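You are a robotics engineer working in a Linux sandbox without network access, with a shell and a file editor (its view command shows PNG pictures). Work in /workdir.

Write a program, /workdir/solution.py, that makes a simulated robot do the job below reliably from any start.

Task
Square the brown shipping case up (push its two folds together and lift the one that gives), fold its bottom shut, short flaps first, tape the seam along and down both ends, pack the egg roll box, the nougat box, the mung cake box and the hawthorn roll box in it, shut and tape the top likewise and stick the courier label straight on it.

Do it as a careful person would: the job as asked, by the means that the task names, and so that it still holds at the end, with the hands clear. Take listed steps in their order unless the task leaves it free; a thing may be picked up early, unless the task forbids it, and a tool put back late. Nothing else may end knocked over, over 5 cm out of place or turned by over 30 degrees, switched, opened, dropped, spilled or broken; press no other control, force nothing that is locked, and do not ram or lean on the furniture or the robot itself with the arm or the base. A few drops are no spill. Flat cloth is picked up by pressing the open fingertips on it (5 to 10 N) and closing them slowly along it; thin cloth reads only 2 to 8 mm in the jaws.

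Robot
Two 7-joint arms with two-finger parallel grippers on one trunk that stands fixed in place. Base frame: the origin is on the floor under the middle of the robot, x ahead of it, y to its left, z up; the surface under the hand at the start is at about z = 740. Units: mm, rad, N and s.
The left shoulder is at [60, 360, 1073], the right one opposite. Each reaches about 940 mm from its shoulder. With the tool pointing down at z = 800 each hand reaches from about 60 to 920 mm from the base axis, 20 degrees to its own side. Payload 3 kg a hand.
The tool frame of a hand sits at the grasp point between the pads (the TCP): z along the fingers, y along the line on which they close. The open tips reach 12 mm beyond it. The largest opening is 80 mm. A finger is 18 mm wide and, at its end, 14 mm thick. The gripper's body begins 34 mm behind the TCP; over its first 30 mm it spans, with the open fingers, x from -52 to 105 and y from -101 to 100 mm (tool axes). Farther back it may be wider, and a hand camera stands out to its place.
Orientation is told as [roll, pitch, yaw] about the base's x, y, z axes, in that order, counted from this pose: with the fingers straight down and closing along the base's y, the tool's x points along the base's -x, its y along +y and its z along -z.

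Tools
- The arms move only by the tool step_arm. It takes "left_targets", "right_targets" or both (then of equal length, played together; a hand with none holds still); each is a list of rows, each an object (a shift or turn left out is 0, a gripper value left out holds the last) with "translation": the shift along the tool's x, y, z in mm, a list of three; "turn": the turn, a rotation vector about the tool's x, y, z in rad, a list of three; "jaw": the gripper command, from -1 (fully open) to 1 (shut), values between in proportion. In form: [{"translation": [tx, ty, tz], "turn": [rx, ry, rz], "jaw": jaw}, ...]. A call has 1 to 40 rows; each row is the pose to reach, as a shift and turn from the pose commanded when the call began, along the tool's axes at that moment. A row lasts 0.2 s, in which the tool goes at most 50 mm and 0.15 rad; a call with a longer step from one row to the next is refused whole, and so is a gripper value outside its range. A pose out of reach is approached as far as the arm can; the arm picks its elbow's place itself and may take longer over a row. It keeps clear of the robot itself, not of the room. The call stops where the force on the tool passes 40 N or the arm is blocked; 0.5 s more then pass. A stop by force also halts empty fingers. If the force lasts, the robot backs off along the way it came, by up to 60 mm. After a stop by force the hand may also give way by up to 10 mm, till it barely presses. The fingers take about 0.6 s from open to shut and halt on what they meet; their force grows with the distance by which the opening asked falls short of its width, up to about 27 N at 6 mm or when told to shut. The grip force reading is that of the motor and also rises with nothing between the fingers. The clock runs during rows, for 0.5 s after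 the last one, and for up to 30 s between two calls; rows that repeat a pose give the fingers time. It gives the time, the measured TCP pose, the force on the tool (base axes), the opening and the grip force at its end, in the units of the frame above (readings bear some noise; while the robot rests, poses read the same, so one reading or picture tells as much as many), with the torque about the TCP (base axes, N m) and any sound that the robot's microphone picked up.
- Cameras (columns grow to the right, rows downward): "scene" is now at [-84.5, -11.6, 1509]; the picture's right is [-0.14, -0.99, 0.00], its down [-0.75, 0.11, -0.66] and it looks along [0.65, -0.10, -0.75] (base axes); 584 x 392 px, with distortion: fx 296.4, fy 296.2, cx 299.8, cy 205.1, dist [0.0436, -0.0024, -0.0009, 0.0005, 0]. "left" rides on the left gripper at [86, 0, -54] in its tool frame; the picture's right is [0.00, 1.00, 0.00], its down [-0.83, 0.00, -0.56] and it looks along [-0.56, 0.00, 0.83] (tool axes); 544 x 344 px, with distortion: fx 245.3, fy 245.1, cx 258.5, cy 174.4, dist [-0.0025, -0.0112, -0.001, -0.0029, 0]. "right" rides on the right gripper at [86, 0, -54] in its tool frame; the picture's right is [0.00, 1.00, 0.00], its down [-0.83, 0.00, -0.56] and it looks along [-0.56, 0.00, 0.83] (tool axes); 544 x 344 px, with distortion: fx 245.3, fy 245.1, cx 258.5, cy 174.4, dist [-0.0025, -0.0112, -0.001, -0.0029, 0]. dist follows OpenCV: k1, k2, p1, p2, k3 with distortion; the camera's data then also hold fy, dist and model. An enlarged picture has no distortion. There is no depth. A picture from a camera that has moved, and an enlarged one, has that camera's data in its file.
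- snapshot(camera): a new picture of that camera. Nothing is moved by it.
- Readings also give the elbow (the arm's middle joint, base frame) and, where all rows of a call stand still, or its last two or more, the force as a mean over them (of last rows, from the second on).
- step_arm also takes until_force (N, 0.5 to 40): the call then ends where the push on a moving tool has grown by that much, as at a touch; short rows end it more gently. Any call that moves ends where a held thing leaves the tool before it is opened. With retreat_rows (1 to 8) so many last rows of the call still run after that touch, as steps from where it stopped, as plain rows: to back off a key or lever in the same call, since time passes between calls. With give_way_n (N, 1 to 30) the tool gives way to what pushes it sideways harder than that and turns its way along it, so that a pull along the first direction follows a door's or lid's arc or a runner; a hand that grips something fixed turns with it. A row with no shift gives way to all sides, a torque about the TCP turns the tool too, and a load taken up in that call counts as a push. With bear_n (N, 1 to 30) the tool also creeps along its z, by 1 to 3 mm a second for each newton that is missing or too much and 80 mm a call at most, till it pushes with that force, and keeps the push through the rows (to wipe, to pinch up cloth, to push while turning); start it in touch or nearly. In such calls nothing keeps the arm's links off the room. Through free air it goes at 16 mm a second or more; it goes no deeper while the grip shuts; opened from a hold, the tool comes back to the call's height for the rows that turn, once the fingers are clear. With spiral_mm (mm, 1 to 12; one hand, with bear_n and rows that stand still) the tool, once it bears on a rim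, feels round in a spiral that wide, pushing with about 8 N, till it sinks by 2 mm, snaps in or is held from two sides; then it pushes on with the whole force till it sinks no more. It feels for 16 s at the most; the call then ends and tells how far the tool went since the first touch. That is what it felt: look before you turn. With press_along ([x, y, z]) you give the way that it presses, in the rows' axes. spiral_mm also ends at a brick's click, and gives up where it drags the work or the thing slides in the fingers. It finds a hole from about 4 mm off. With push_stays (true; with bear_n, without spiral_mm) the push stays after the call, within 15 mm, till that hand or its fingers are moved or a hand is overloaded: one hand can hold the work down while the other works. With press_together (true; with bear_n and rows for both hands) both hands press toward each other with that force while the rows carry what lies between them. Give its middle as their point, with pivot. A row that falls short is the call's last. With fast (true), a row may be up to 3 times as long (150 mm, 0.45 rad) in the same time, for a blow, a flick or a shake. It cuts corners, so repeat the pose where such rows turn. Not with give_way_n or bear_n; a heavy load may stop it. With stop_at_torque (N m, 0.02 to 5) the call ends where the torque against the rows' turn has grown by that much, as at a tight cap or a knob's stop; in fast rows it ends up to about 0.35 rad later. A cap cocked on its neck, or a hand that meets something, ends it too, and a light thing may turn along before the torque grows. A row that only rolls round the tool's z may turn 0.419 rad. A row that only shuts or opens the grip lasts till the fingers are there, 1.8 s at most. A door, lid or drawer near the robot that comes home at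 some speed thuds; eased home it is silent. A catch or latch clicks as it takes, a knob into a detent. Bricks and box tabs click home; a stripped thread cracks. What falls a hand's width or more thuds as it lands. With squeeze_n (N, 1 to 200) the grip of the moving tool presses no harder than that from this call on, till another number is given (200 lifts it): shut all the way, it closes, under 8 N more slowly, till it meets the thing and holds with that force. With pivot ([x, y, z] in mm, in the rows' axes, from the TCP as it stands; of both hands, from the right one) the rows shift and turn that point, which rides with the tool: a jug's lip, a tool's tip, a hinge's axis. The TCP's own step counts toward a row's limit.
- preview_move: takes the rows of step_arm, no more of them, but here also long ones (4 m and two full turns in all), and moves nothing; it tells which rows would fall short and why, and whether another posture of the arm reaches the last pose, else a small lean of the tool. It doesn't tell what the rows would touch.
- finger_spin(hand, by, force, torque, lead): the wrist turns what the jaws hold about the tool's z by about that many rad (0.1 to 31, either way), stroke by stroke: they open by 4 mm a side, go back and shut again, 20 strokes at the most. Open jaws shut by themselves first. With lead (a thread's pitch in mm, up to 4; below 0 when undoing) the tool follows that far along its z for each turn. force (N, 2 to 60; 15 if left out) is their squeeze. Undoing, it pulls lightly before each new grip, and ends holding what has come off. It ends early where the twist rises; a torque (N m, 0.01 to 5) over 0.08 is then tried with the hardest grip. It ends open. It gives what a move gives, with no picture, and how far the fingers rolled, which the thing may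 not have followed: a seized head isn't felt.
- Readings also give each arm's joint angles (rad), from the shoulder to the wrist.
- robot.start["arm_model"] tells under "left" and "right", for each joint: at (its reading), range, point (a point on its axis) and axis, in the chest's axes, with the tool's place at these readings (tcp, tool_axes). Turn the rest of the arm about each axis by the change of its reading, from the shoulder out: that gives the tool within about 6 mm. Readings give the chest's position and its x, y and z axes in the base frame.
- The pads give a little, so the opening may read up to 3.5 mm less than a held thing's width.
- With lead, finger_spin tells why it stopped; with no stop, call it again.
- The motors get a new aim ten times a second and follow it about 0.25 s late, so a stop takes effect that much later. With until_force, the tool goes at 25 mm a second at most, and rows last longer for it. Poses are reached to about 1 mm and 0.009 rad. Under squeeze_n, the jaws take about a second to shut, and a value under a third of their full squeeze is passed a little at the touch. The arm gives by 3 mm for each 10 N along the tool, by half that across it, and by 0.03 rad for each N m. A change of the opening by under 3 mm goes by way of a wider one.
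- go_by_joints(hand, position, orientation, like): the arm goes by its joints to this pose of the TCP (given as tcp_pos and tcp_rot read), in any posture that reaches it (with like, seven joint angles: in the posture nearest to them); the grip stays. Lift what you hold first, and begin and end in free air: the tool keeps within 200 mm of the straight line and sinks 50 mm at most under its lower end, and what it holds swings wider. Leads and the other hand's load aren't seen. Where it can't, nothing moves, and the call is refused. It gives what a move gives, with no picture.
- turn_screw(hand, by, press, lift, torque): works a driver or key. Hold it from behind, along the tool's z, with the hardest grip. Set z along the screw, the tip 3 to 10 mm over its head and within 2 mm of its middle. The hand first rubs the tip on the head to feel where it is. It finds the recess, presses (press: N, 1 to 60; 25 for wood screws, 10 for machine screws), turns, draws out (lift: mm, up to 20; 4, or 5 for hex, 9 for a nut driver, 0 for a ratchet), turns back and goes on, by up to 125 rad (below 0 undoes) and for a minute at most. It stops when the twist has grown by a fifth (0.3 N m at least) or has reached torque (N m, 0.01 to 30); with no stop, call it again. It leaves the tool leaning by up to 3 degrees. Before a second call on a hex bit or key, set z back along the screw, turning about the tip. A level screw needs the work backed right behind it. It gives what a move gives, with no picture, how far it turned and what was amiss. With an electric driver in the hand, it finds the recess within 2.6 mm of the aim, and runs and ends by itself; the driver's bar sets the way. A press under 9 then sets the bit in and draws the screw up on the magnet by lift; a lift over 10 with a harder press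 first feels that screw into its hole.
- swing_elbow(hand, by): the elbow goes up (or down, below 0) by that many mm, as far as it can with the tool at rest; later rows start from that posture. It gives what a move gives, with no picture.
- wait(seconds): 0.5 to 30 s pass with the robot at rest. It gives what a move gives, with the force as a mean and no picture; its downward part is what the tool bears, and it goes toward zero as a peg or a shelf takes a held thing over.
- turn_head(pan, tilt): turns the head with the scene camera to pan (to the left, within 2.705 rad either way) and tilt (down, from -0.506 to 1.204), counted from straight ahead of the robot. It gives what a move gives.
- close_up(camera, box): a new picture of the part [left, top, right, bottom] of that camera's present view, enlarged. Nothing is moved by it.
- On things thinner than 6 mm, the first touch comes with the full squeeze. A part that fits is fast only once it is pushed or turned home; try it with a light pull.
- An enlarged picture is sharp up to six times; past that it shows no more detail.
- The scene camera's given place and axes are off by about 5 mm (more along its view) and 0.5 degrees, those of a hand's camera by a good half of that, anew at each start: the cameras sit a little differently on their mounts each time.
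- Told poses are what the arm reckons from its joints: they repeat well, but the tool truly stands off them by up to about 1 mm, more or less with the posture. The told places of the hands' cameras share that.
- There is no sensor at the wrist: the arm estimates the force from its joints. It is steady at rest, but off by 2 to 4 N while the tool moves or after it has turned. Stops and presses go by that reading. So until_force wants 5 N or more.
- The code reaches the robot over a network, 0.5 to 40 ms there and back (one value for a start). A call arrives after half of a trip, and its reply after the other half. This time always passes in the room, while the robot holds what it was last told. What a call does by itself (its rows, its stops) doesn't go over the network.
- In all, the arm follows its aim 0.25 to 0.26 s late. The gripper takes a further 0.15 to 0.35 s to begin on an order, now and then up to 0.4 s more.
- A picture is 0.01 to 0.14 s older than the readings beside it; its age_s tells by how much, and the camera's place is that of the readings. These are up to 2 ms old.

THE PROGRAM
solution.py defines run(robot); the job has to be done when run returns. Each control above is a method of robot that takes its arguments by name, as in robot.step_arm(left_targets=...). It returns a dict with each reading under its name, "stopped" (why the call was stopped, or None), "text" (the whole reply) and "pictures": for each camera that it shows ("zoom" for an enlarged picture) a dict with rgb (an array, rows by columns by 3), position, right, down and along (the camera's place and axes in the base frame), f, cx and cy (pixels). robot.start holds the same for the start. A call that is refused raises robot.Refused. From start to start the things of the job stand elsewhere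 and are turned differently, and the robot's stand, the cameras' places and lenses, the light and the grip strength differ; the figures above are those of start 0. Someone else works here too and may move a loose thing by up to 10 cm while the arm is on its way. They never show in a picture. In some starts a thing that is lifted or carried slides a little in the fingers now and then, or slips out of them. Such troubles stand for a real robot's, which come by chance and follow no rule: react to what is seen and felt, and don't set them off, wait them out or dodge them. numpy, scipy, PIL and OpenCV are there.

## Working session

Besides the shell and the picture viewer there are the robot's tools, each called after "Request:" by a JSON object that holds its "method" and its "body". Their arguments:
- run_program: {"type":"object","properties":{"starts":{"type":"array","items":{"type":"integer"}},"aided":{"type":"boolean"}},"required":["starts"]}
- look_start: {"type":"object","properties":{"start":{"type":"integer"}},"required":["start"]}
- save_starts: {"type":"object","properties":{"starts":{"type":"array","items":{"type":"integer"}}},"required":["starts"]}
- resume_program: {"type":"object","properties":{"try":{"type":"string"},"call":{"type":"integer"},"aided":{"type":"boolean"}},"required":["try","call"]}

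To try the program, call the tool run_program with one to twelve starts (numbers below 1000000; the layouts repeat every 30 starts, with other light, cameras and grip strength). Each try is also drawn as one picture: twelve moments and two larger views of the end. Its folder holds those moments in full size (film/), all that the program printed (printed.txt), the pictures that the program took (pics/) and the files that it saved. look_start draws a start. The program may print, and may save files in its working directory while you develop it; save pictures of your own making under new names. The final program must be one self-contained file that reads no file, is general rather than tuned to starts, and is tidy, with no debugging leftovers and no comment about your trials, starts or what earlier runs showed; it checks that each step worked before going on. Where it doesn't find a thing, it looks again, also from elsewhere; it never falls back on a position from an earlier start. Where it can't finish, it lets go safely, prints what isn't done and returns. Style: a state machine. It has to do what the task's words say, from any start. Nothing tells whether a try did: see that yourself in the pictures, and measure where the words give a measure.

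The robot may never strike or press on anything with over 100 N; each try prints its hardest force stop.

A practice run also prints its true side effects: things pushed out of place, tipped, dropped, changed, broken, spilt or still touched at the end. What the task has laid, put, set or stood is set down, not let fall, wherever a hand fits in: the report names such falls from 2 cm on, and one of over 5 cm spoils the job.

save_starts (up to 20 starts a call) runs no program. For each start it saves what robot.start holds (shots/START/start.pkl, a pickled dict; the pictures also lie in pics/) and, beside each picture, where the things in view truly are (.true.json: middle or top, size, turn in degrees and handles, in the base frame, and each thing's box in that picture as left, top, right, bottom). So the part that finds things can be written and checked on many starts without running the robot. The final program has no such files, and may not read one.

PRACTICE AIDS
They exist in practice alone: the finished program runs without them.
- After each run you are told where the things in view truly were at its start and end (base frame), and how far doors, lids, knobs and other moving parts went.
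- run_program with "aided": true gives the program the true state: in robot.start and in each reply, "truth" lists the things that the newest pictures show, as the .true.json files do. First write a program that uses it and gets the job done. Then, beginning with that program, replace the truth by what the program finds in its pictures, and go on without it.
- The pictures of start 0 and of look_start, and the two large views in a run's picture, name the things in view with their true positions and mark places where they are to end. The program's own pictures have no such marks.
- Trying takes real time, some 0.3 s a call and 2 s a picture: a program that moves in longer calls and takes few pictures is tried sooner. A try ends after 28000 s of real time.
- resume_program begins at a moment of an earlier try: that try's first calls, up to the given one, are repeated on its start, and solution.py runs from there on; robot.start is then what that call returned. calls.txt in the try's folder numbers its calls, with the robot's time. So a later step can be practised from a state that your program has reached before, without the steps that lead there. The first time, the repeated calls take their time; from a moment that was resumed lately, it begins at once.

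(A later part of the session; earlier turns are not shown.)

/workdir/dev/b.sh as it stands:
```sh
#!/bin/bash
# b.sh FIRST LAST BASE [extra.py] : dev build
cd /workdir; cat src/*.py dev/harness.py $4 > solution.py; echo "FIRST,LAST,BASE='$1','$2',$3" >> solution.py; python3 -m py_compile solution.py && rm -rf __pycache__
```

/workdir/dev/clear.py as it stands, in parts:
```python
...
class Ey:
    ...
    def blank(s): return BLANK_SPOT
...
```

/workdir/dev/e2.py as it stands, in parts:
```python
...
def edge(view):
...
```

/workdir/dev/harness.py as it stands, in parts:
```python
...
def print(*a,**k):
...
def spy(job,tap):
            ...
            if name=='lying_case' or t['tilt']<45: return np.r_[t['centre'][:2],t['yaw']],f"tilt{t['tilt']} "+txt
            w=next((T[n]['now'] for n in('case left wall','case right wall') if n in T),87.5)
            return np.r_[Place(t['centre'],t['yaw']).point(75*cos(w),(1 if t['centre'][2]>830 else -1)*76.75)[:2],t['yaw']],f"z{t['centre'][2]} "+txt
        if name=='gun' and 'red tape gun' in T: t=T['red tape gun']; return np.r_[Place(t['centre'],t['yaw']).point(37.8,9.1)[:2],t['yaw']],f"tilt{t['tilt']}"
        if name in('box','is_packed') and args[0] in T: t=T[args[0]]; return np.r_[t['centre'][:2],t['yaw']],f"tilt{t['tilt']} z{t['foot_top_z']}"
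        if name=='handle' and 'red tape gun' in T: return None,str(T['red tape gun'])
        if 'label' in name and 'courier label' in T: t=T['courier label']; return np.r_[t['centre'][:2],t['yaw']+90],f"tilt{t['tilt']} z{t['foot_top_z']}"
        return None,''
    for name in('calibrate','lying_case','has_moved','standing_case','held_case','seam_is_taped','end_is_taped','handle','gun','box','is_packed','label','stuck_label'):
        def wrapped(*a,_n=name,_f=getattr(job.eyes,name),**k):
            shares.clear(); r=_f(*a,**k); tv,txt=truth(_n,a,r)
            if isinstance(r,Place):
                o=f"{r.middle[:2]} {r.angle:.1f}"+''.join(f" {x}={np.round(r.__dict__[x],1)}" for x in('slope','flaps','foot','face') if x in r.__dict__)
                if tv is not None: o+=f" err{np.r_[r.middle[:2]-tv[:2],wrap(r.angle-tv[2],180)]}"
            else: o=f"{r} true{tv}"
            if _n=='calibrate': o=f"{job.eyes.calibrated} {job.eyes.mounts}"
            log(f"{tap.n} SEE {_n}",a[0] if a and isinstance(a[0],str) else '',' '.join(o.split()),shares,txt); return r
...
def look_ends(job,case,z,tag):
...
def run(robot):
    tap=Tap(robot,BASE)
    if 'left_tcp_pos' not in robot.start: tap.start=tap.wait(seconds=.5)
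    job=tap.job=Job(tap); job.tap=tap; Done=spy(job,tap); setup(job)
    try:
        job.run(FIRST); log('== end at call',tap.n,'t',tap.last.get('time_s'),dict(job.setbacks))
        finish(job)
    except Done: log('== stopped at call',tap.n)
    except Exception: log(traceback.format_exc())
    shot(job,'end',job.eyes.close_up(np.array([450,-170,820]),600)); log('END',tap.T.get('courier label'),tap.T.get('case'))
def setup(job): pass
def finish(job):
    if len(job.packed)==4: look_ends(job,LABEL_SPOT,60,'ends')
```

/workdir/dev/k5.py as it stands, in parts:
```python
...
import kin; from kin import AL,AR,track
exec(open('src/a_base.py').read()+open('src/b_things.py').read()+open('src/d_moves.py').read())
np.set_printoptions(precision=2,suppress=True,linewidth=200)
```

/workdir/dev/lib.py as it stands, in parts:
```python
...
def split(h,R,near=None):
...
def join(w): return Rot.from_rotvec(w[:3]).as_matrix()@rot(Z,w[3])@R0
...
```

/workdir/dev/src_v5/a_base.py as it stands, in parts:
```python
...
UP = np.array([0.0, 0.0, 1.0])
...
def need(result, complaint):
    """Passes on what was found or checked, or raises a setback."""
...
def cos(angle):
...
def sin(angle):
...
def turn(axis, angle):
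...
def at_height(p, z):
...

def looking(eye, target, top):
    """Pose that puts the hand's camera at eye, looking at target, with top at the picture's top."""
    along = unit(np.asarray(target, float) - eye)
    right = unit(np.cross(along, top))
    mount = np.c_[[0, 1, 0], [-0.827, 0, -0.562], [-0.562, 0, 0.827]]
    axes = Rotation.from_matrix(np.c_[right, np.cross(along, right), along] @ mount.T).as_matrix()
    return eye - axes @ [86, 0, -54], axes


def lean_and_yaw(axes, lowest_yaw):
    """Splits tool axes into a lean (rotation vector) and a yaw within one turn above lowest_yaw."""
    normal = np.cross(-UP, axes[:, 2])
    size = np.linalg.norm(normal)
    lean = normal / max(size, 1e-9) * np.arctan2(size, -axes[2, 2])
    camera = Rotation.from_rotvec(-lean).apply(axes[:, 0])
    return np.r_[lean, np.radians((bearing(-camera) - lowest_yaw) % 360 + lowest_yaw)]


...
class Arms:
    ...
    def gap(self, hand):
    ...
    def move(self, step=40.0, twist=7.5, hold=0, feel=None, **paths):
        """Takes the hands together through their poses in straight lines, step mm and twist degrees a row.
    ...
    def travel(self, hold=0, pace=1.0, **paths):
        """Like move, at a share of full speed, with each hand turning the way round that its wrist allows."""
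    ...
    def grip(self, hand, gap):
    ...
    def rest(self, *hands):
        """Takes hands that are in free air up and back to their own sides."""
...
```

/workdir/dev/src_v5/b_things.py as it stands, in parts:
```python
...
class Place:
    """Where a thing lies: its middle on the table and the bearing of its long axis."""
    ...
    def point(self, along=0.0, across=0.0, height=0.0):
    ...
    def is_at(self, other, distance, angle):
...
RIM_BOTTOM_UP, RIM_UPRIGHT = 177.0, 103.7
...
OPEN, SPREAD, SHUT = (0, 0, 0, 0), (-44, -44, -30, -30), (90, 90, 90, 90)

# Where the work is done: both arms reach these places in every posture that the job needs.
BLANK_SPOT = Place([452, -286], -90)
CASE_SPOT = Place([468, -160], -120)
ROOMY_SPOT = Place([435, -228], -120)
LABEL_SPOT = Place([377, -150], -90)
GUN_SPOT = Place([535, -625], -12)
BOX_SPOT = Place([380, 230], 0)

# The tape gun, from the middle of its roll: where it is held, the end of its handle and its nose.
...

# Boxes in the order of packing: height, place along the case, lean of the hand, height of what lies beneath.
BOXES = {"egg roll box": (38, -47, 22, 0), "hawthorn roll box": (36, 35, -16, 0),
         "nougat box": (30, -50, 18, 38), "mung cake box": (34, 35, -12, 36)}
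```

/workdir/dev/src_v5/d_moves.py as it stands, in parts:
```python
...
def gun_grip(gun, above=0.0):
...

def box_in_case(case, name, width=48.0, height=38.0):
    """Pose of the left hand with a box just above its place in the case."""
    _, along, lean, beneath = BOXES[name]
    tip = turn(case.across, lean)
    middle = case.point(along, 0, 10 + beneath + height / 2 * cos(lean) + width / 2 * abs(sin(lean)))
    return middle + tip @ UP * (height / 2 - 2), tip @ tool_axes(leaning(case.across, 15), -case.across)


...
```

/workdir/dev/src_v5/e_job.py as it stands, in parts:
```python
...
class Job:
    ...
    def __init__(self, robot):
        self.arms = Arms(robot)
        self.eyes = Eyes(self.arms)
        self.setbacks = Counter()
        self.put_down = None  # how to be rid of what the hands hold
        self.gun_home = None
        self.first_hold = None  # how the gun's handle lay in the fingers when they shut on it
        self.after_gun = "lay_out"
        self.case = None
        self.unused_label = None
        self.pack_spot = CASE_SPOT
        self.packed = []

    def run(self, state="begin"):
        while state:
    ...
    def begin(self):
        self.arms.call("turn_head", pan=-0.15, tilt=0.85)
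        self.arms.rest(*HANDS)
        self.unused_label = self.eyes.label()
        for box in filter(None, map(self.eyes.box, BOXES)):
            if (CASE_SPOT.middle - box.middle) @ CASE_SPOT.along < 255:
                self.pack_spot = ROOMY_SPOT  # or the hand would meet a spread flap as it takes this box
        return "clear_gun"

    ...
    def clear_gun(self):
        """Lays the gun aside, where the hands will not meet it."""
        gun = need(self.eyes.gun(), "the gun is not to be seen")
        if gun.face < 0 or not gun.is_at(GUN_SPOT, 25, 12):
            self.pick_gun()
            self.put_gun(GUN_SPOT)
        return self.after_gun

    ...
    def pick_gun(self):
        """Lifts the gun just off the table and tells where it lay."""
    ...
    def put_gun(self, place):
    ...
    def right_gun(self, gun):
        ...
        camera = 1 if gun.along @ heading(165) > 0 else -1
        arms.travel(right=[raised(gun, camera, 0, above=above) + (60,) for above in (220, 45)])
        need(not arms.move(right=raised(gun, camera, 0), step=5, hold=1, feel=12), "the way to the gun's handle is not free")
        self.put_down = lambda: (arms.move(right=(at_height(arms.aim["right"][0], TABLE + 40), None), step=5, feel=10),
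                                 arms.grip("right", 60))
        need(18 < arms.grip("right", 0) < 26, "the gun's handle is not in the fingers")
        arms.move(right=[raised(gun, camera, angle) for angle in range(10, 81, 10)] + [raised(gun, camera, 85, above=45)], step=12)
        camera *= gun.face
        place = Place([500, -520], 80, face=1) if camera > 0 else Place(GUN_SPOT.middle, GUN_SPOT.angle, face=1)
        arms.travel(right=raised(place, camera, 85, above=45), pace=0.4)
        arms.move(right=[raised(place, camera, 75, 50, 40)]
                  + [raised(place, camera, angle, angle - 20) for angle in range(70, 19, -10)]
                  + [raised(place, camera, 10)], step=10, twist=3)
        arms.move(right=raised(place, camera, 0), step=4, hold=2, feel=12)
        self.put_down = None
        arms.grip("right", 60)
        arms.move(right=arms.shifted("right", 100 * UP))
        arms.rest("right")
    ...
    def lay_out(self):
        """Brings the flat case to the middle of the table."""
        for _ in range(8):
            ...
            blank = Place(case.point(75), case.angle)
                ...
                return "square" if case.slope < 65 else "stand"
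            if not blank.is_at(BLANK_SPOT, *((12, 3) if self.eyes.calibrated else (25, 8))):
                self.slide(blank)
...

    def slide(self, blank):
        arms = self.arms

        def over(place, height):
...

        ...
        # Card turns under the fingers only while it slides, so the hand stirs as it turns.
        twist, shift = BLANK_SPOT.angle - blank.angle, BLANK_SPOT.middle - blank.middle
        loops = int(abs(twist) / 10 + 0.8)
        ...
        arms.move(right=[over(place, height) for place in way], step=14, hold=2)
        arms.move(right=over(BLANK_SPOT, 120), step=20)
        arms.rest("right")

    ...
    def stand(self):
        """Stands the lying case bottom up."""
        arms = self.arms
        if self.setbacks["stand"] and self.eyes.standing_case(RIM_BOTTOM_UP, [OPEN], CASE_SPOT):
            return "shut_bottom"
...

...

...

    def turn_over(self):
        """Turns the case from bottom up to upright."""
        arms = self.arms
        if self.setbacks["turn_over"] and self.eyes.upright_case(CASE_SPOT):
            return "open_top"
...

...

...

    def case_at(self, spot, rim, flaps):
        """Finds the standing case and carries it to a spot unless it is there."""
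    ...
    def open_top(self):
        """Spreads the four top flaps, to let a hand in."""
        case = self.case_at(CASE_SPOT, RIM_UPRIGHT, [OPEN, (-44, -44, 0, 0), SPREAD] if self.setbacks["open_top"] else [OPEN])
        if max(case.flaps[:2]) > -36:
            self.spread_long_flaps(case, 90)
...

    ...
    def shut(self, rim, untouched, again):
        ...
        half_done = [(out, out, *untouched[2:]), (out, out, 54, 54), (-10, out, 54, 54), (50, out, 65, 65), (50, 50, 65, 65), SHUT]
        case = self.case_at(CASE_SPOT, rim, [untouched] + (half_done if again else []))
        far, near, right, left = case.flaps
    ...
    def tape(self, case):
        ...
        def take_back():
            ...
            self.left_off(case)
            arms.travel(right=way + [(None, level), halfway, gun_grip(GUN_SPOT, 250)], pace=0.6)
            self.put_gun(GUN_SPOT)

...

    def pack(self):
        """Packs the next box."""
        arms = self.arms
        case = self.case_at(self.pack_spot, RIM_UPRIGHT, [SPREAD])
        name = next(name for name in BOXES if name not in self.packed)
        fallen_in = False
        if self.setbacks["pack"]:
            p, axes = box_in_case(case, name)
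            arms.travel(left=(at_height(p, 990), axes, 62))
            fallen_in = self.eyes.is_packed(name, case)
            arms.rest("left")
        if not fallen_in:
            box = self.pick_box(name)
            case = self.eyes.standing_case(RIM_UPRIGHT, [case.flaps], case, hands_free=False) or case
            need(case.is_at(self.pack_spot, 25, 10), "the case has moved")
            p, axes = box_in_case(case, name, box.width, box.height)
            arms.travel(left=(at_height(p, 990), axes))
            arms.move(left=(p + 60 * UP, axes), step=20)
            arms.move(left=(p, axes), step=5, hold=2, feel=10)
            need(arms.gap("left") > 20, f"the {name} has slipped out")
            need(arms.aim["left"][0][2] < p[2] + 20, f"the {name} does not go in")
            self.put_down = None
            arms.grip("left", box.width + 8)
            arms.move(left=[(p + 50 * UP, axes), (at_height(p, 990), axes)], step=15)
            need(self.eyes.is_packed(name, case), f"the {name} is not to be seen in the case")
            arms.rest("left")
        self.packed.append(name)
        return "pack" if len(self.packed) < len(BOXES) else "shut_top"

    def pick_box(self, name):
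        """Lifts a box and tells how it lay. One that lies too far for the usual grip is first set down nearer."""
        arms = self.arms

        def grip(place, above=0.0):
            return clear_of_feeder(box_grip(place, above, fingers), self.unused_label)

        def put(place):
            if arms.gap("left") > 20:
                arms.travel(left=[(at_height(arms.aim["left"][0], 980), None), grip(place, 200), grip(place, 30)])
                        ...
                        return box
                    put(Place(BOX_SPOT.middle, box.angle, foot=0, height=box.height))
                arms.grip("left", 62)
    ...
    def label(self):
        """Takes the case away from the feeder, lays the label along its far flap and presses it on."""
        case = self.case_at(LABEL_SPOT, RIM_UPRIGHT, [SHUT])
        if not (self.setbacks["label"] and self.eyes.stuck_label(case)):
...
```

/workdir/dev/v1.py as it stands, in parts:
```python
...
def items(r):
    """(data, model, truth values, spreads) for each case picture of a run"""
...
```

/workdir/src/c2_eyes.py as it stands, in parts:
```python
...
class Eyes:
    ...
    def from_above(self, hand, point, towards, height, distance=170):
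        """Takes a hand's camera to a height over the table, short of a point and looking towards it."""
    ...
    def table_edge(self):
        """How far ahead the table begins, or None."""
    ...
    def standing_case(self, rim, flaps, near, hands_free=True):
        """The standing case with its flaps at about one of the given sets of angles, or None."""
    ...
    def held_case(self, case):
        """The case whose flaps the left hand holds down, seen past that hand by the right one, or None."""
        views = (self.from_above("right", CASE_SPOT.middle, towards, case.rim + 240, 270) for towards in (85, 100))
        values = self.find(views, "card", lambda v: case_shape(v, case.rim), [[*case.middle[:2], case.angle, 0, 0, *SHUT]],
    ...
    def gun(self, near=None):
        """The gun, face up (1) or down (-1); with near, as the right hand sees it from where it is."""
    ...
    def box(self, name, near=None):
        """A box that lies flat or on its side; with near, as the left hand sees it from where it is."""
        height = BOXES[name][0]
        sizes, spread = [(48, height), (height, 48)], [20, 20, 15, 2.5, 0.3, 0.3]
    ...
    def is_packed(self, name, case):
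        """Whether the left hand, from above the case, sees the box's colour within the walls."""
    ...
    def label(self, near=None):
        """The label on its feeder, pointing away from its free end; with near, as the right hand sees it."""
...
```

```bash
cd /workdir; ls runs | tail -45 | tr '\n' ' '; echo; for r in 076_start32 076_start18 075_start8 075_start15 071_start12; do echo "--- $r"; grep -n "STOP\|!!" runs/$r/log.txt | cut -c1-260 | head -12; done; head -5 runs/076_start32/calls.txt
```

```text
069_start8 069_start9 070_start4 070_start7 071_start1 071_start10 071_start11 071_start12 071_start2 071_start3 071_start5 071_start6 072_start10 072_start6 073_start10 073_start12 073_start13 073_start14 073_start15 073_start16 073_start17 073_start2 073_start3 073_start6 074_start15 075_start0 075_start15 075_start18 075_start19 075_start31 075_start4 075_start42 075_start7 075_start8 075_start9 076_start18 076_start19 076_start32 076_start34 076_start36 076_start38 076_start44 076_start45 076_start46 076_start7 
--- 076_start32
41:36 slide R[ 459.2 -270.7 764.9] F[-0. 1. 0.] g80.0 q[-0. 0.4 0.2 2.6 -0.4 0.2 0.8]  STOP stopped in row 9 (right hand): the force on the tool changed by as much as was asked; the commanded pose now lies on the row's lin
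62:59 slide R[ 454.4 -290.4 764.8] F[0. 1. 1.] g80.0 q[-0. 0.4 0.1 2.7 -0.4 0.1 0.5]  STOP stopped in row 9 (right hand): the force on the tool changed by as much as was asked; the commanded pose now lies on the row's lin
254:236 put L[380.2 229.7 775.3] F[1. 0. 1.] g46.5 q[ 0.4 0.3 -0. 2.9 -0.1 -0.1 -0.1]  STOP stopped in row 8 (left hand): the force on the tool changed by as much as was asked; the commanded pose now lies on the row's line
270:251 pick_box L[379. 229.6 918.1] F[-0. -0. 0.] g0.0 q[ 0.2 -0.2 0.2 2.7 0. 0.9 -0.2]  STOP stopped in row 8 (left hand): the held thing left the tool; the commanded pose is now the measured one
271:!! Setback while packing the boxes: a move was cut short (stopped in row 8 (left hand): the held thing left the tool; the commanded pose is now the measured one).
295:273 pick_box L[385.2 234.3 923.1] F[ 1. 1. -1.] g0.0 q[ 0.2 -0.2 0.2 2.7 0. 0.9 -0.1]  STOP stopped in row 8 (left hand): the held thing left the tool; the commanded pose is now the measured one
296:!! Setback while packing the boxes: a move was cut short (stopped in row 8 (left hand): the held thing left the tool; the commanded pose is now the measured one).
392:360 pick_box L[379.1 230.6 892.3] F[-1. -0. -1.] g0.0 q[ 0.2 -0.1 0.2 2.7 -0. 0.8 -0.2]  STOP stopped in row 7 (left hand): the held thing left the tool; the commanded pose is now the measured one
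393:!! Setback while packing the boxes: a move was cut short (stopped in row 7 (left hand): the held thing left the tool; the commanded pose is now the measured one).
--- 076_start18
42:36 slide R[ 622.8 -274.5 764.9] F[-0. 0. 1.] g79.8 q[-0.1 0.6 0.2 2.1 -0.2 0.4 0.2]  STOP stopped in row 10 (right hand): the force on the tool changed by as much as was asked; the commanded pose now lies on the row's li
322:294 pick_box L[751.4 180.4 896.8] F[-0. 0. -0.] g0.0 q[ 0.2 0.9 0.1 1.1 -0.2 1.4 -0.4]  STOP stopped in row 7 (left hand): the held thing left the tool; the commanded pose is now the measured one
323:!! Setback while packing the boxes: a move was cut short (stopped in row 7 (left hand): the held thing left the tool; the commanded pose is now the measured one).
501:!! Setback while sticking the label on: the case is not to be seen as it should be.
514:!! Setback while sticking the label on: the case is not to be seen as it should be.
527:!! Setback while sticking the label on: the case is not to be seen as it should be.
540:!! Setback while sticking the label on: the case is not to be seen as it should be.
553:!! Setback while sticking the label on: the case is not to be seen as it should be.
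566:!! Setback while sticking the label on: the case is not to be seen as it should be.
571:!! Not done: sticking the label on.
--- 075_start8
39:35 slide R[473.4 -83.3 764.8] F[ 0. -0. 0.] g79.9 q[ 0.1 0.5 0.4 2.3 -0.6 0.4 1.7]  STOP stopped in row 9 (right hand): the force on the tool changed by as much as was asked; the commanded pose now lies on the row's lin
61:59 slide R[ 440.2 -280.4 764.8] F[ 0. -1. 0.] g79.9 q[-0. 0.3 0.1 2.7 -0.4 0.1 0.5]  STOP stopped in row 10 (right hand): the force on the tool changed by as much as was asked; the commanded pose now lies on the row's li
149:138 tape R[ 531.4 -501. 1044.1] F[ 1. -1. -2.] g0.0 q[-0.3 -0.1 0. 2.3 -0. 1. 0. ] thud STOP stopped in row 8 (right hand): the held thing left the tool; the commanded pose is now the measured one
150:!! Setback while taping the bottom: a move was cut short (stopped in row 8 (right hand): the held thing left the tool; the commanded pose is now the measured one).
440:403 pick_gun R[ 464.1 -635.5 784.8] F[ 1. -1. -3.] g21.9 q[-0.5 0.4 -0.1 2.4 0.1 0.3 -0.5]  STOP stopped in row 4 (right hand): the force on the tool changed by as much as was asked; the commanded pose now lies on the row's lin
457:419 tape R[ 464.5 -634. 943.8] F[ 1. -1. 1.] g0.0 q[-0.4 0. -0.2 2.4 0. 0.7 -0.4]  STOP stopped in row 10 (right hand): the held thing left the tool; the commanded pose is now the measured one
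458:!! Setback while taping the top: a move was cut short (stopped in row 10 (right hand): the held thing left the tool; the commanded pose is now the measured one).
--- 075_start15
36:31 slide R[ 473.9 -115.7 764.8] F[0. 2. 0.] g80.0 q[ 0.1 0.5 0.3 2.4 -0.5 0.3 0.8]  STOP stopped in row 10 (right hand): the force on the tool changed by as much as was asked; the commanded pose now lies on the row's li
57:54 slide R[ 445.9 -266.2 765. ] F[ 1. -1. -1.] g80.0 q[ 0. 0.3 0.1 2.7 -0.4 0.1 0.5]  STOP stopped in row 10 (right hand): the force on the tool changed by as much as was asked; the commanded pose now lies on the row's li
144:132 tape R[ 458.8 -635.1 911.4] F[-0. 2. -1.] g0.0 q[-0.4 0.1 -0.2 2.4 0. 0.6 -0.4]  STOP stopped in row 8 (right hand): the held thing left the tool; the commanded pose is now the measured one
145:!! Setback while taping the bottom: a move was cut short (stopped in row 8 (right hand): the held thing left the tool; the commanded pose is now the measured one).
463:!! Setback while taping the top: the tape did not take.
657:597 put_gun R[ 449. -526.8 799.5] F[-0. -0. 3.] g0.0 q[-0.3 0.3 -0.1 2.6 0.1 0.3 -0.2]  STOP stopped in row 8 (right hand): the held thing left the tool; the commanded pose is now the measured one
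658:!! Setback while putting the tape gun back: a move was cut short (stopped in row 8 (right hand): the held thing left the tool; the commanded pose is now the measured one).
--- 071_start12
29:26 slide R[ 503. -218.5 765.1] F[ 1. 1. -0.] g79.9 q[ 0. 0.4 0.2 2.5 -0.4 0.3 0.6]  STOP stopped in row 10 (right hand): the force on the tool changed by as much as was asked; the commanded pose now lies on the row's li
50:49 slide R[ 457.1 -279.8 765.4] F[1. 2. 2.] g79.9 q[-0.1 0.4 0.2 2.6 -0.4 0.2 0.6]  STOP stopped in row 10 (right hand): the force on the tool changed by as much as was asked; the commanded pose now lies on the row's li
135:126 tape R[ 611.6 -315.3 1077. ] F[ 3. -1. -2.] g0.0 q[-0.1 0. 0.2 2. -0. 1.1 0.6] thud STOP stopped in row 9 (right hand): the held thing left the tool; the commanded pose is now the measured one
136:!! Setback while taping the bottom: a move was cut short (stopped in row 9 (right hand): the held thing left the tool; the commanded pose is now the measured one).
176:!! Setback while taping the bottom: the gun is not to be seen.
223:!! Setback while taping the bottom: the gun is not to be seen.
258:!! Setback while taping the bottom: the gun is not to be seen.
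264:!! Not done: taping the bottom, turning the case upright, opening the top, packing the boxes, folding the top shut, taping the top, sticking the label on.
277:!! Setback while putting the tape gun back: the gun is not to be seen.
293:!! Setback while putting the tape gun back: the gun is not to be seen.
309:!! Setback while putting the tape gun back: the gun is not to be seen.
325:!! Setback while putting the tape gun back: the gun is not to be seen.
1 1.1 s turn_head
2 3.3 s step_arm
3 4.5 s go_by_joints
4 5.5 s go_by_joints
5 5.5 s snapshot
```

```bash
cd /workdir; cat > /tmp/ed.py <<'E'
import re
def sub(path, pairs):
    s=open(path).read()
    for a,b in pairs:
        assert s.count(a)==1,(path,a,s.count(a))
        s=s.replace(a,b)
    open(path,'w').write(s)
s=open('src/a_base.py').read()
i,j=s.index('def looking('),s.index('def lean_and_yaw(')
open('dev/harness.py','a').write('\n'+s[i:j]+'CASE_SPOT=Place([468,-160],-120)\n')
open('src/a_base.py','w').write(s[:i]+s[j:])
sub('src/b_things.py',[('''# Where the work is done: both arms reach these places in every posture that the job needs.
BLANK_SPOT = Place([452, -286], -90)
CASE_SPOT = Place([468, -160], -120)
ROOMY_SPOT = Place([435, -228], -120)
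LABEL_SPOT = Place([377, -150], -90)
GUN_SPOT = Place([535, -625], -12)
BOX_SPOT = Place([380, 230], 0)
''','''# Where the work is done, within reach in every posture that the job needs: x, y, bearing, and the least
# distance from the table's near edge.
SPOTS = {"blank": (452, -286, -90, 45), "case": (468, -160, -120, 50), "roomy": (435, -228, -120, 45),
         "label": (377, -150, -90, 77), "gun": (535, -625, -12, 110), "box": (380, 230, 0, 70)}
'''),
('''# Boxes in the order of packing: height, place along the case, lean of the hand, height of what lies beneath.
BOXES = {"egg roll box": (38, -47, 22, 0), "hawthorn roll box": (36, 35, -16, 0),
         "nougat box": (30, -50, 18, 38), "mung cake box": (34, 35, -12, 36)}
''','''# The boxes in the order of packing, with their heights.
BOXES = {"egg roll box": 38, "nougat box": 30, "mung cake box": 34, "hawthorn roll box": 36}

# The two stacks in the case: the place along it, and the lean with which the gripper's body clears the nearer end.
STACKS = ((-47, 22), (35, -16))
''')])
sub('src/c2_eyes.py',[('self.from_above("right", CASE_SPOT.middle,','self.from_above("right", case.middle,'),('height = BOXES[name][0]','height = BOXES[name]')])
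sub('src/d_moves.py',[('''def box_in_case(case, name, width=48.0, height=38.0):
    """Pose of the left hand with a box just above its place in the case."""
    _, along, lean, beneath = BOXES[name]
    tip = turn(case.across, lean)
    middle = case.point(along, 0, 10 + beneath + height / 2 * cos(lean) + width / 2 * abs(sin(lean)))
''','''def box_in_case(case, stack, beneath, width=48.0, height=38.0):
    """Pose of the left hand with a box just above a stack in the case that is beneath mm high."""
    along, lean = STACKS[stack]
    lean *= 1 - beneath / 180
    tip = turn(case.across, lean)
    foot = 10 + max(beneath, 36 - height)
    middle = case.point(along, 0, foot + height / 2 * cos(lean) + width / 2 * abs(sin(lean)))
''')])
sub('src/e_job.py',[
('''        self.gun_home = None
        self.first_hold''','''        self.spots = {}
        self.gun_home = None
        self.first_hold'''),
('''        self.pack_spot = CASE_SPOT
        self.packed = []
''','''        self.packed = []
        self.stacks = [0.0] * len(STACKS)
'''),
('''        self.unused_label = self.eyes.label()
        for box in filter(None, map(self.eyes.box, BOXES)):
            if (CASE_SPOT.middle - box.middle) @ CASE_SPOT.along < 255:
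                self.pack_spot = ROOMY_SPOT  # or the hand would meet a spread flap as it takes this box
''','''        edge = need(self.eyes.table_edge(), "the table's edge is not to be seen")
        spots = self.spots = {name: Place([max(x, edge + margin), y], angle) for name, (x, y, angle, margin) in SPOTS.items()}
        self.unused_label = self.eyes.label()
        # The hand must not meet a spread flap as it takes a box.
        crowded = any((spots["case"].middle - box.middle) @ spots["case"].along < 255
                      for box in filter(None, map(self.eyes.box, BOXES)))
        spots["pack"] = spots["roomy" if crowded else "case"]
'''),
('''not gun.is_at(GUN_SPOT, 25, 12):
            self.pick_gun()
            self.put_gun(GUN_SPOT)''','''not gun.is_at(self.spots["gun"], 25, 12):
            self.pick_gun()
            self.put_gun(self.spots["gun"])'''),
('''        place = Place([500, -520], 80, face=1) if camera > 0 else Place(GUN_SPOT.middle, GUN_SPOT.angle, face=1)
''','''        spot = self.spots["gun"]
        place = Place(spot.middle + [-35, 105, 0], 80, face=1) if camera > 0 else Place(spot.middle, spot.angle, face=1)
'''),
('blank.is_at(BLANK_SPOT,','blank.is_at(self.spots["blank"],'),
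('''    def slide(self, blank):
        arms = self.arms
''','''    def slide(self, blank):
        arms, spot = self.arms, self.spots["blank"]
'''),
('BLANK_SPOT.angle - blank.angle, BLANK_SPOT.middle - blank.middle','spot.angle - blank.angle, spot.middle - blank.middle'),
('over(BLANK_SPOT, 120)','over(spot, 120)'),
('''        """Stands the lying case bottom up."""
        arms = self.arms
''','''        """Stands the lying case bottom up."""
        arms, spot = self.arms, self.spots["case"]
'''),
('''        """Turns the case from bottom up to upright."""
        arms = self.arms
''','''        """Turns the case from bottom up to upright."""
        arms, spot = self.arms, self.spots["case"]
'''),
('''        case = self.case_at(CASE_SPOT, RIM_UPRIGHT, [OPEN, (-44, -44, 0, 0), SPREAD] if self.setbacks["open_top"] else [OPEN])
''','''        half_done = [(-44, -44, 0, 0), SPREAD] if self.setbacks["open_top"] else []
        case = self.case_at(self.spots["case"], RIM_UPRIGHT, [OPEN] + half_done)
'''),
('self.case_at(CASE_SPOT, rim, [untouched]','self.case_at(self.spots["case"], rim, [untouched]'),
('''gun_grip(GUN_SPOT, 250)], pace=0.6)
            self.put_gun(GUN_SPOT)''','''gun_grip(self.spots["gun"], 250)], pace=0.6)
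            self.put_gun(self.spots["gun"])'''),
('self.case_at(LABEL_SPOT,','self.case_at(self.spots["label"],'),
('Place(BOX_SPOT.middle,','Place(self.spots["box"].middle,'),
])
s=open('src/e_job.py').read().replace('CASE_SPOT','spot')
i,j=s.index('    def pack(self):'),s.index('    def pick_box(')
s=s[:i]+'''    def pack(self):
        """Puts the next box on the lower stack, unless it has slipped into the case."""
        name = next(name for name in BOXES if name not in self.packed)
        stack = int(np.argmin(self.stacks))
        case = self.case_at(self.spots["pack"], RIM_UPRIGHT, [SPREAD])
        slipped_in = self.setbacks["pack"] and self.look_in(case, name, stack)
        self.stacks[stack] += BOXES[name] if slipped_in else self.put_in(case, name, stack)
        self.packed.append(name)
        self.setbacks["pack"] = 0
        return "pack" if len(self.packed) < len(BOXES) else "shut_top"

    def look_in(self, case, name, stack):
        """Whether a box is to be seen in the case."""
        p, axes = box_in_case(case, stack, self.stacks[stack])
        self.arms.travel(left=(at_height(p, 990), axes))
        seen = self.eyes.is_packed(name, case)
        self.arms.rest("left")
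        return seen

    def put_in(self, case, name, stack):
        """Fetches a box, sets it on a stack and tells its height."""
        arms = self.arms
        box = self.pick_box(name)
        case = self.eyes.standing_case(RIM_UPRIGHT, [case.flaps], case, hands_free=False) or case
        need(case.is_at(self.spots["pack"], 25, 10), "the case has moved")
        p, axes = box_in_case(case, stack, self.stacks[stack], box.width, box.height)
        arms.travel(left=(at_height(p, 990), axes))
        arms.move(left=(p + 60 * UP, axes), step=20)
        arms.move(left=(p, axes), step=5, hold=2, feel=10)
        need(arms.gap("left") > 20, f"the {name} has slipped out")
        need(arms.aim["left"][0][2] < p[2] + 20, f"the {name} does not go in")
        self.put_down = None
        arms.grip("left", box.width + 8)
        arms.move(left=[(p + 50 * UP, axes), (at_height(p, 990), axes)], step=15)
        need(self.look_in(case, name, stack), f"the {name} is not to be seen in the case")
        return box.height

'''+s[j:]
open('src/e_job.py','w').write(s)
sub('dev/harness.py',[("look_ends(job,LABEL_SPOT,60,'ends')","look_ends(job,job.spots['label'],60,'ends')"),
("Done=spy(job,tap); setup(job)","Done=spy(job,tap); job.spots={n:Place([x,y],a) for n,(x,y,a,m) in SPOTS.items()}; job.spots['pack']=job.spots['case']; setup(job)"),
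("for name in('calibrate',","for name in('table_edge','calibrate',")])
E
python3 /tmp/ed.py && grep -n "_SPOT" src/*.py; grep -n "spot" src/e_job.py | cut -c1-170; grep -n "box_in_case\|def ok" -r dev/r*.py | head; cat dev/r1.py | head -40
```

```text
32:        self.spots = {}
85:        spots = self.spots = {name: Place([max(x, edge + margin), y], angle) for name, (x, y, angle, margin) in SPOTS.items()}
88:        crowded = any((spots["case"].middle - box.middle) @ spots["case"].along < 255
90:        spots["pack"] = spots["roomy" if crowded else "case"]
108:        if gun.face < 0 or not gun.is_at(self.spots["gun"], 25, 12):
110:            self.put_gun(self.spots["gun"])
186:        spot = self.spots["gun"]
187:        place = Place(spot.middle + [-35, 105, 0], 80, face=1) if camera > 0 else Place(spot.middle, spot.angle, face=1)
208:            if not blank.is_at(self.spots["blank"], *((12, 3) if self.eyes.calibrated else (25, 8))):
217:        arms, spot = self.arms, self.spots["blank"]
230:        twist, shift = spot.angle - blank.angle, spot.middle - blank.middle
235:        arms.move(right=over(spot, 120), step=20)
347:        arms, spot = self.arms, self.spots["case"]
348:        if self.setbacks["stand"] and self.eyes.standing_case(RIM_BOTTOM_UP, [OPEN], spot):
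352:        low, high, end = start + 30 * UP, np.array([440, -200, 910.0]), spot.point(height=126)
363:                         + [poses(end + 20 * UP, spot.angle, 90)]), step=20, twist=6)
364:        arms.move(**poses(end, spot.angle, 90), step=6, hold=2)
365:        self.release(spot, *(poses(end, spot.angle, 90, half) for half in (118, 140)))
366:        need(self.eyes.standing_case(RIM_BOTTOM_UP, [OPEN], spot), "the case does not stand")
371:        arms, spot = self.arms, self.spots["case"]
372:        if self.setbacks["turn_over"] and self.eyes.upright_case(spot):
374:        case = self.case_at(spot, RIM_BOTTOM_UP, [SHUT])
375:        start, high, end = case.point(height=91), np.array([480, -160, 920.0]), spot.point(height=84.5)
383:                         + [poses(end + 40 * UP, spot.angle, 0), poses(end + 6 * UP, spot.angle, 0)]),
385:        arms.move(**poses(end, spot.angle, 0), step=3, hold=2)
386:        self.release(spot, poses(end, spot.angle, 0, 118), poses(end + 10 * UP, spot.angle, 0, 140))
387:        need(self.eyes.upright_case(spot), "the case does not stand upright")
390:    def case_at(self, spot, rim, flaps):
391:        """Finds the standing case and carries it to a spot unless it is there."""
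393:            case = need(self.eyes.standing_case(rim, flaps, spot), "the case is not to be seen as it should be")
394:            if case.is_at(spot, 13, 4.5):
396:            self.carry(case, spot)
399:    def carry(self, case, spot):
409:        arms.move(**both([poses(case, 8), poses(spot, 8)]), step=10, twist=3)
410:        arms.move(**poses(spot, -1), step=3, hold=2)
411:        self.release(spot, poses(spot, 0, 118), poses(spot, 10, wide + 5))
418:        case = self.case_at(self.spots["case"], RIM_UPRIGHT, [OPEN] + half_done)
459:        case = self.case_at(self.spots["case"], rim, [untouched] + (half_done if again else []))
547:            arms.travel(right=way + [(None, level), halfway, gun_grip(self.spots["gun"], 250)], pace=0.6)
548:            self.put_gun(self.spots["gun"])
640:        case = self.case_at(self.spots["pack"], RIM_UPRIGHT, [SPREAD])
660:        need(case.is_at(self.spots["pack"], 25, 10), "the case has moved")
700:                    put(Place(self.spots["box"].middle, box.angle, foot=0, height=box.height))
709:        case = self.case_at(self.spots["label"], RIM_UPRIGHT, [SHUT])
dev/r1.py:4:def ok(A,poses,q):
import sys; sys.path.insert(0,'/workdir/dev')
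import kin
for f in ('a_base','b_things','d_moves'): exec(open(f'/workdir/src/{f}.py').read())
def ok(A,poses,q):
    q=np.array(q,float); x,Q,_,_=A.fk(q); good=True; m=9; far=0
    for p,R,*_ in poses:
        rv=Rotation.from_matrix(Q.T@R).as_rotvec(); n=int(max(1,np.linalg.norm(p-x)/40,np.linalg.norm(rv)/.15))
        for k in range(1,n+1):
            q,o=A.ik(x+(p-x)*k/n,Q@Rotation.from_rotvec(rv*k/n).as_matrix(),q,25)
        good&=o; x,Q=p,R; m=min(m,A.margin(q)); P=A.fk(q)[2]; far=max(far,np.linalg.norm(P[5]-P[1]))
    return f"{'ok' if good else 'NO'}{far:.0f}/{m:.2f}"
if __name__=='__main__':
  for (height,aside,roll,up) in ((140,15,20,170),(140,10,15,170),(86,0,0,170)):
    print(height,aside,roll,up)
    for mid,ang in (((448,-226),-132),((460,-250),-120),((468,-160),-120),((520,-160),-135),((520,-110),-120),((420,-220),-105),((530,-220),-120),((410,-100),-130)):
        case=Place(mid,ang)
        def poses(place,lift,half=109): return clamp_poses(place.point(0,aside,height+lift),place.angle,roll,25,half)
        w=poses(case,0,135); l,r=w['left'],w['right']
        L=[(l[0]+up*UP-(40 if up>100 else 20)*case.along-(0 if up>100 else 80)*case.across,l[1]),l,poses(case,0)['left'],poses(CASE_SPOT,0)['left']]
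        R=[(r[0]+90*UP+130*case.across+25*case.along,r[1]),r,poses(case,0)['right'],poses(CASE_SPOT,0)['right']]
        print('  ',mid,ang,ok(kin.AL,L,Arms.REST['left'][1]),ok(kin.AR,R,Arms.REST['right'][1]))
```

```bash
cd /workdir; cp -r src dev/src_v6; dev/b.sh begin none 0; cat > /tmp/u.py <<'E'
import ast,glob,re,builtins
src=''.join(open(f).read() for f in sorted(glob.glob('/workdir/src/*.py')))
t=ast.parse(src)
names=set()
for n in ast.walk(t):
    if isinstance(n,(ast.FunctionDef,ast.ClassDef)): names.add(n.name)
    elif isinstance(n,ast.Name) and isinstance(n.ctx,ast.Store): names.add(n.id)
    elif isinstance(n,ast.arg): names.add(n.arg)
    elif isinstance(n,ast.alias): names.add((n.asname or n.name).split('.')[0])
    elif isinstance(n,ast.Attribute) and isinstance(n.ctx,ast.Store): names.add(n.attr)
    elif isinstance(n,ast.ExceptHandler) and n.name: names.add(n.name)
print('once:',[n for n in names if len(re.findall(r'\b'+n+r'\b',src))<2])
print('undefined:',{n.id for n in ast.walk(t) if isinstance(n,ast.Name) and n.id not in names and not hasattr(builtins,n.id)})
for f in ast.walk(t):
    if isinstance(f,ast.FunctionDef):
        st={n.id for n in ast.walk(f) if isinstance(n,ast.Name) and isinstance(n.ctx,ast.Store)}|{a.arg for a in f.args.args}
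        ld={n.id for n in ast.walk(f) if isinstance(n,ast.Name) and isinstance(n.ctx,ast.Load)}
        if st-ld-{'_','self'}: print(f.name,st-ld-{'_','self'})
print(max(map(len,src.split('\n'))))
E
cp /tmp/u.py dev/unused.py; python3 dev/unused.py
```

```text
once: []
undefined: set()
134
```

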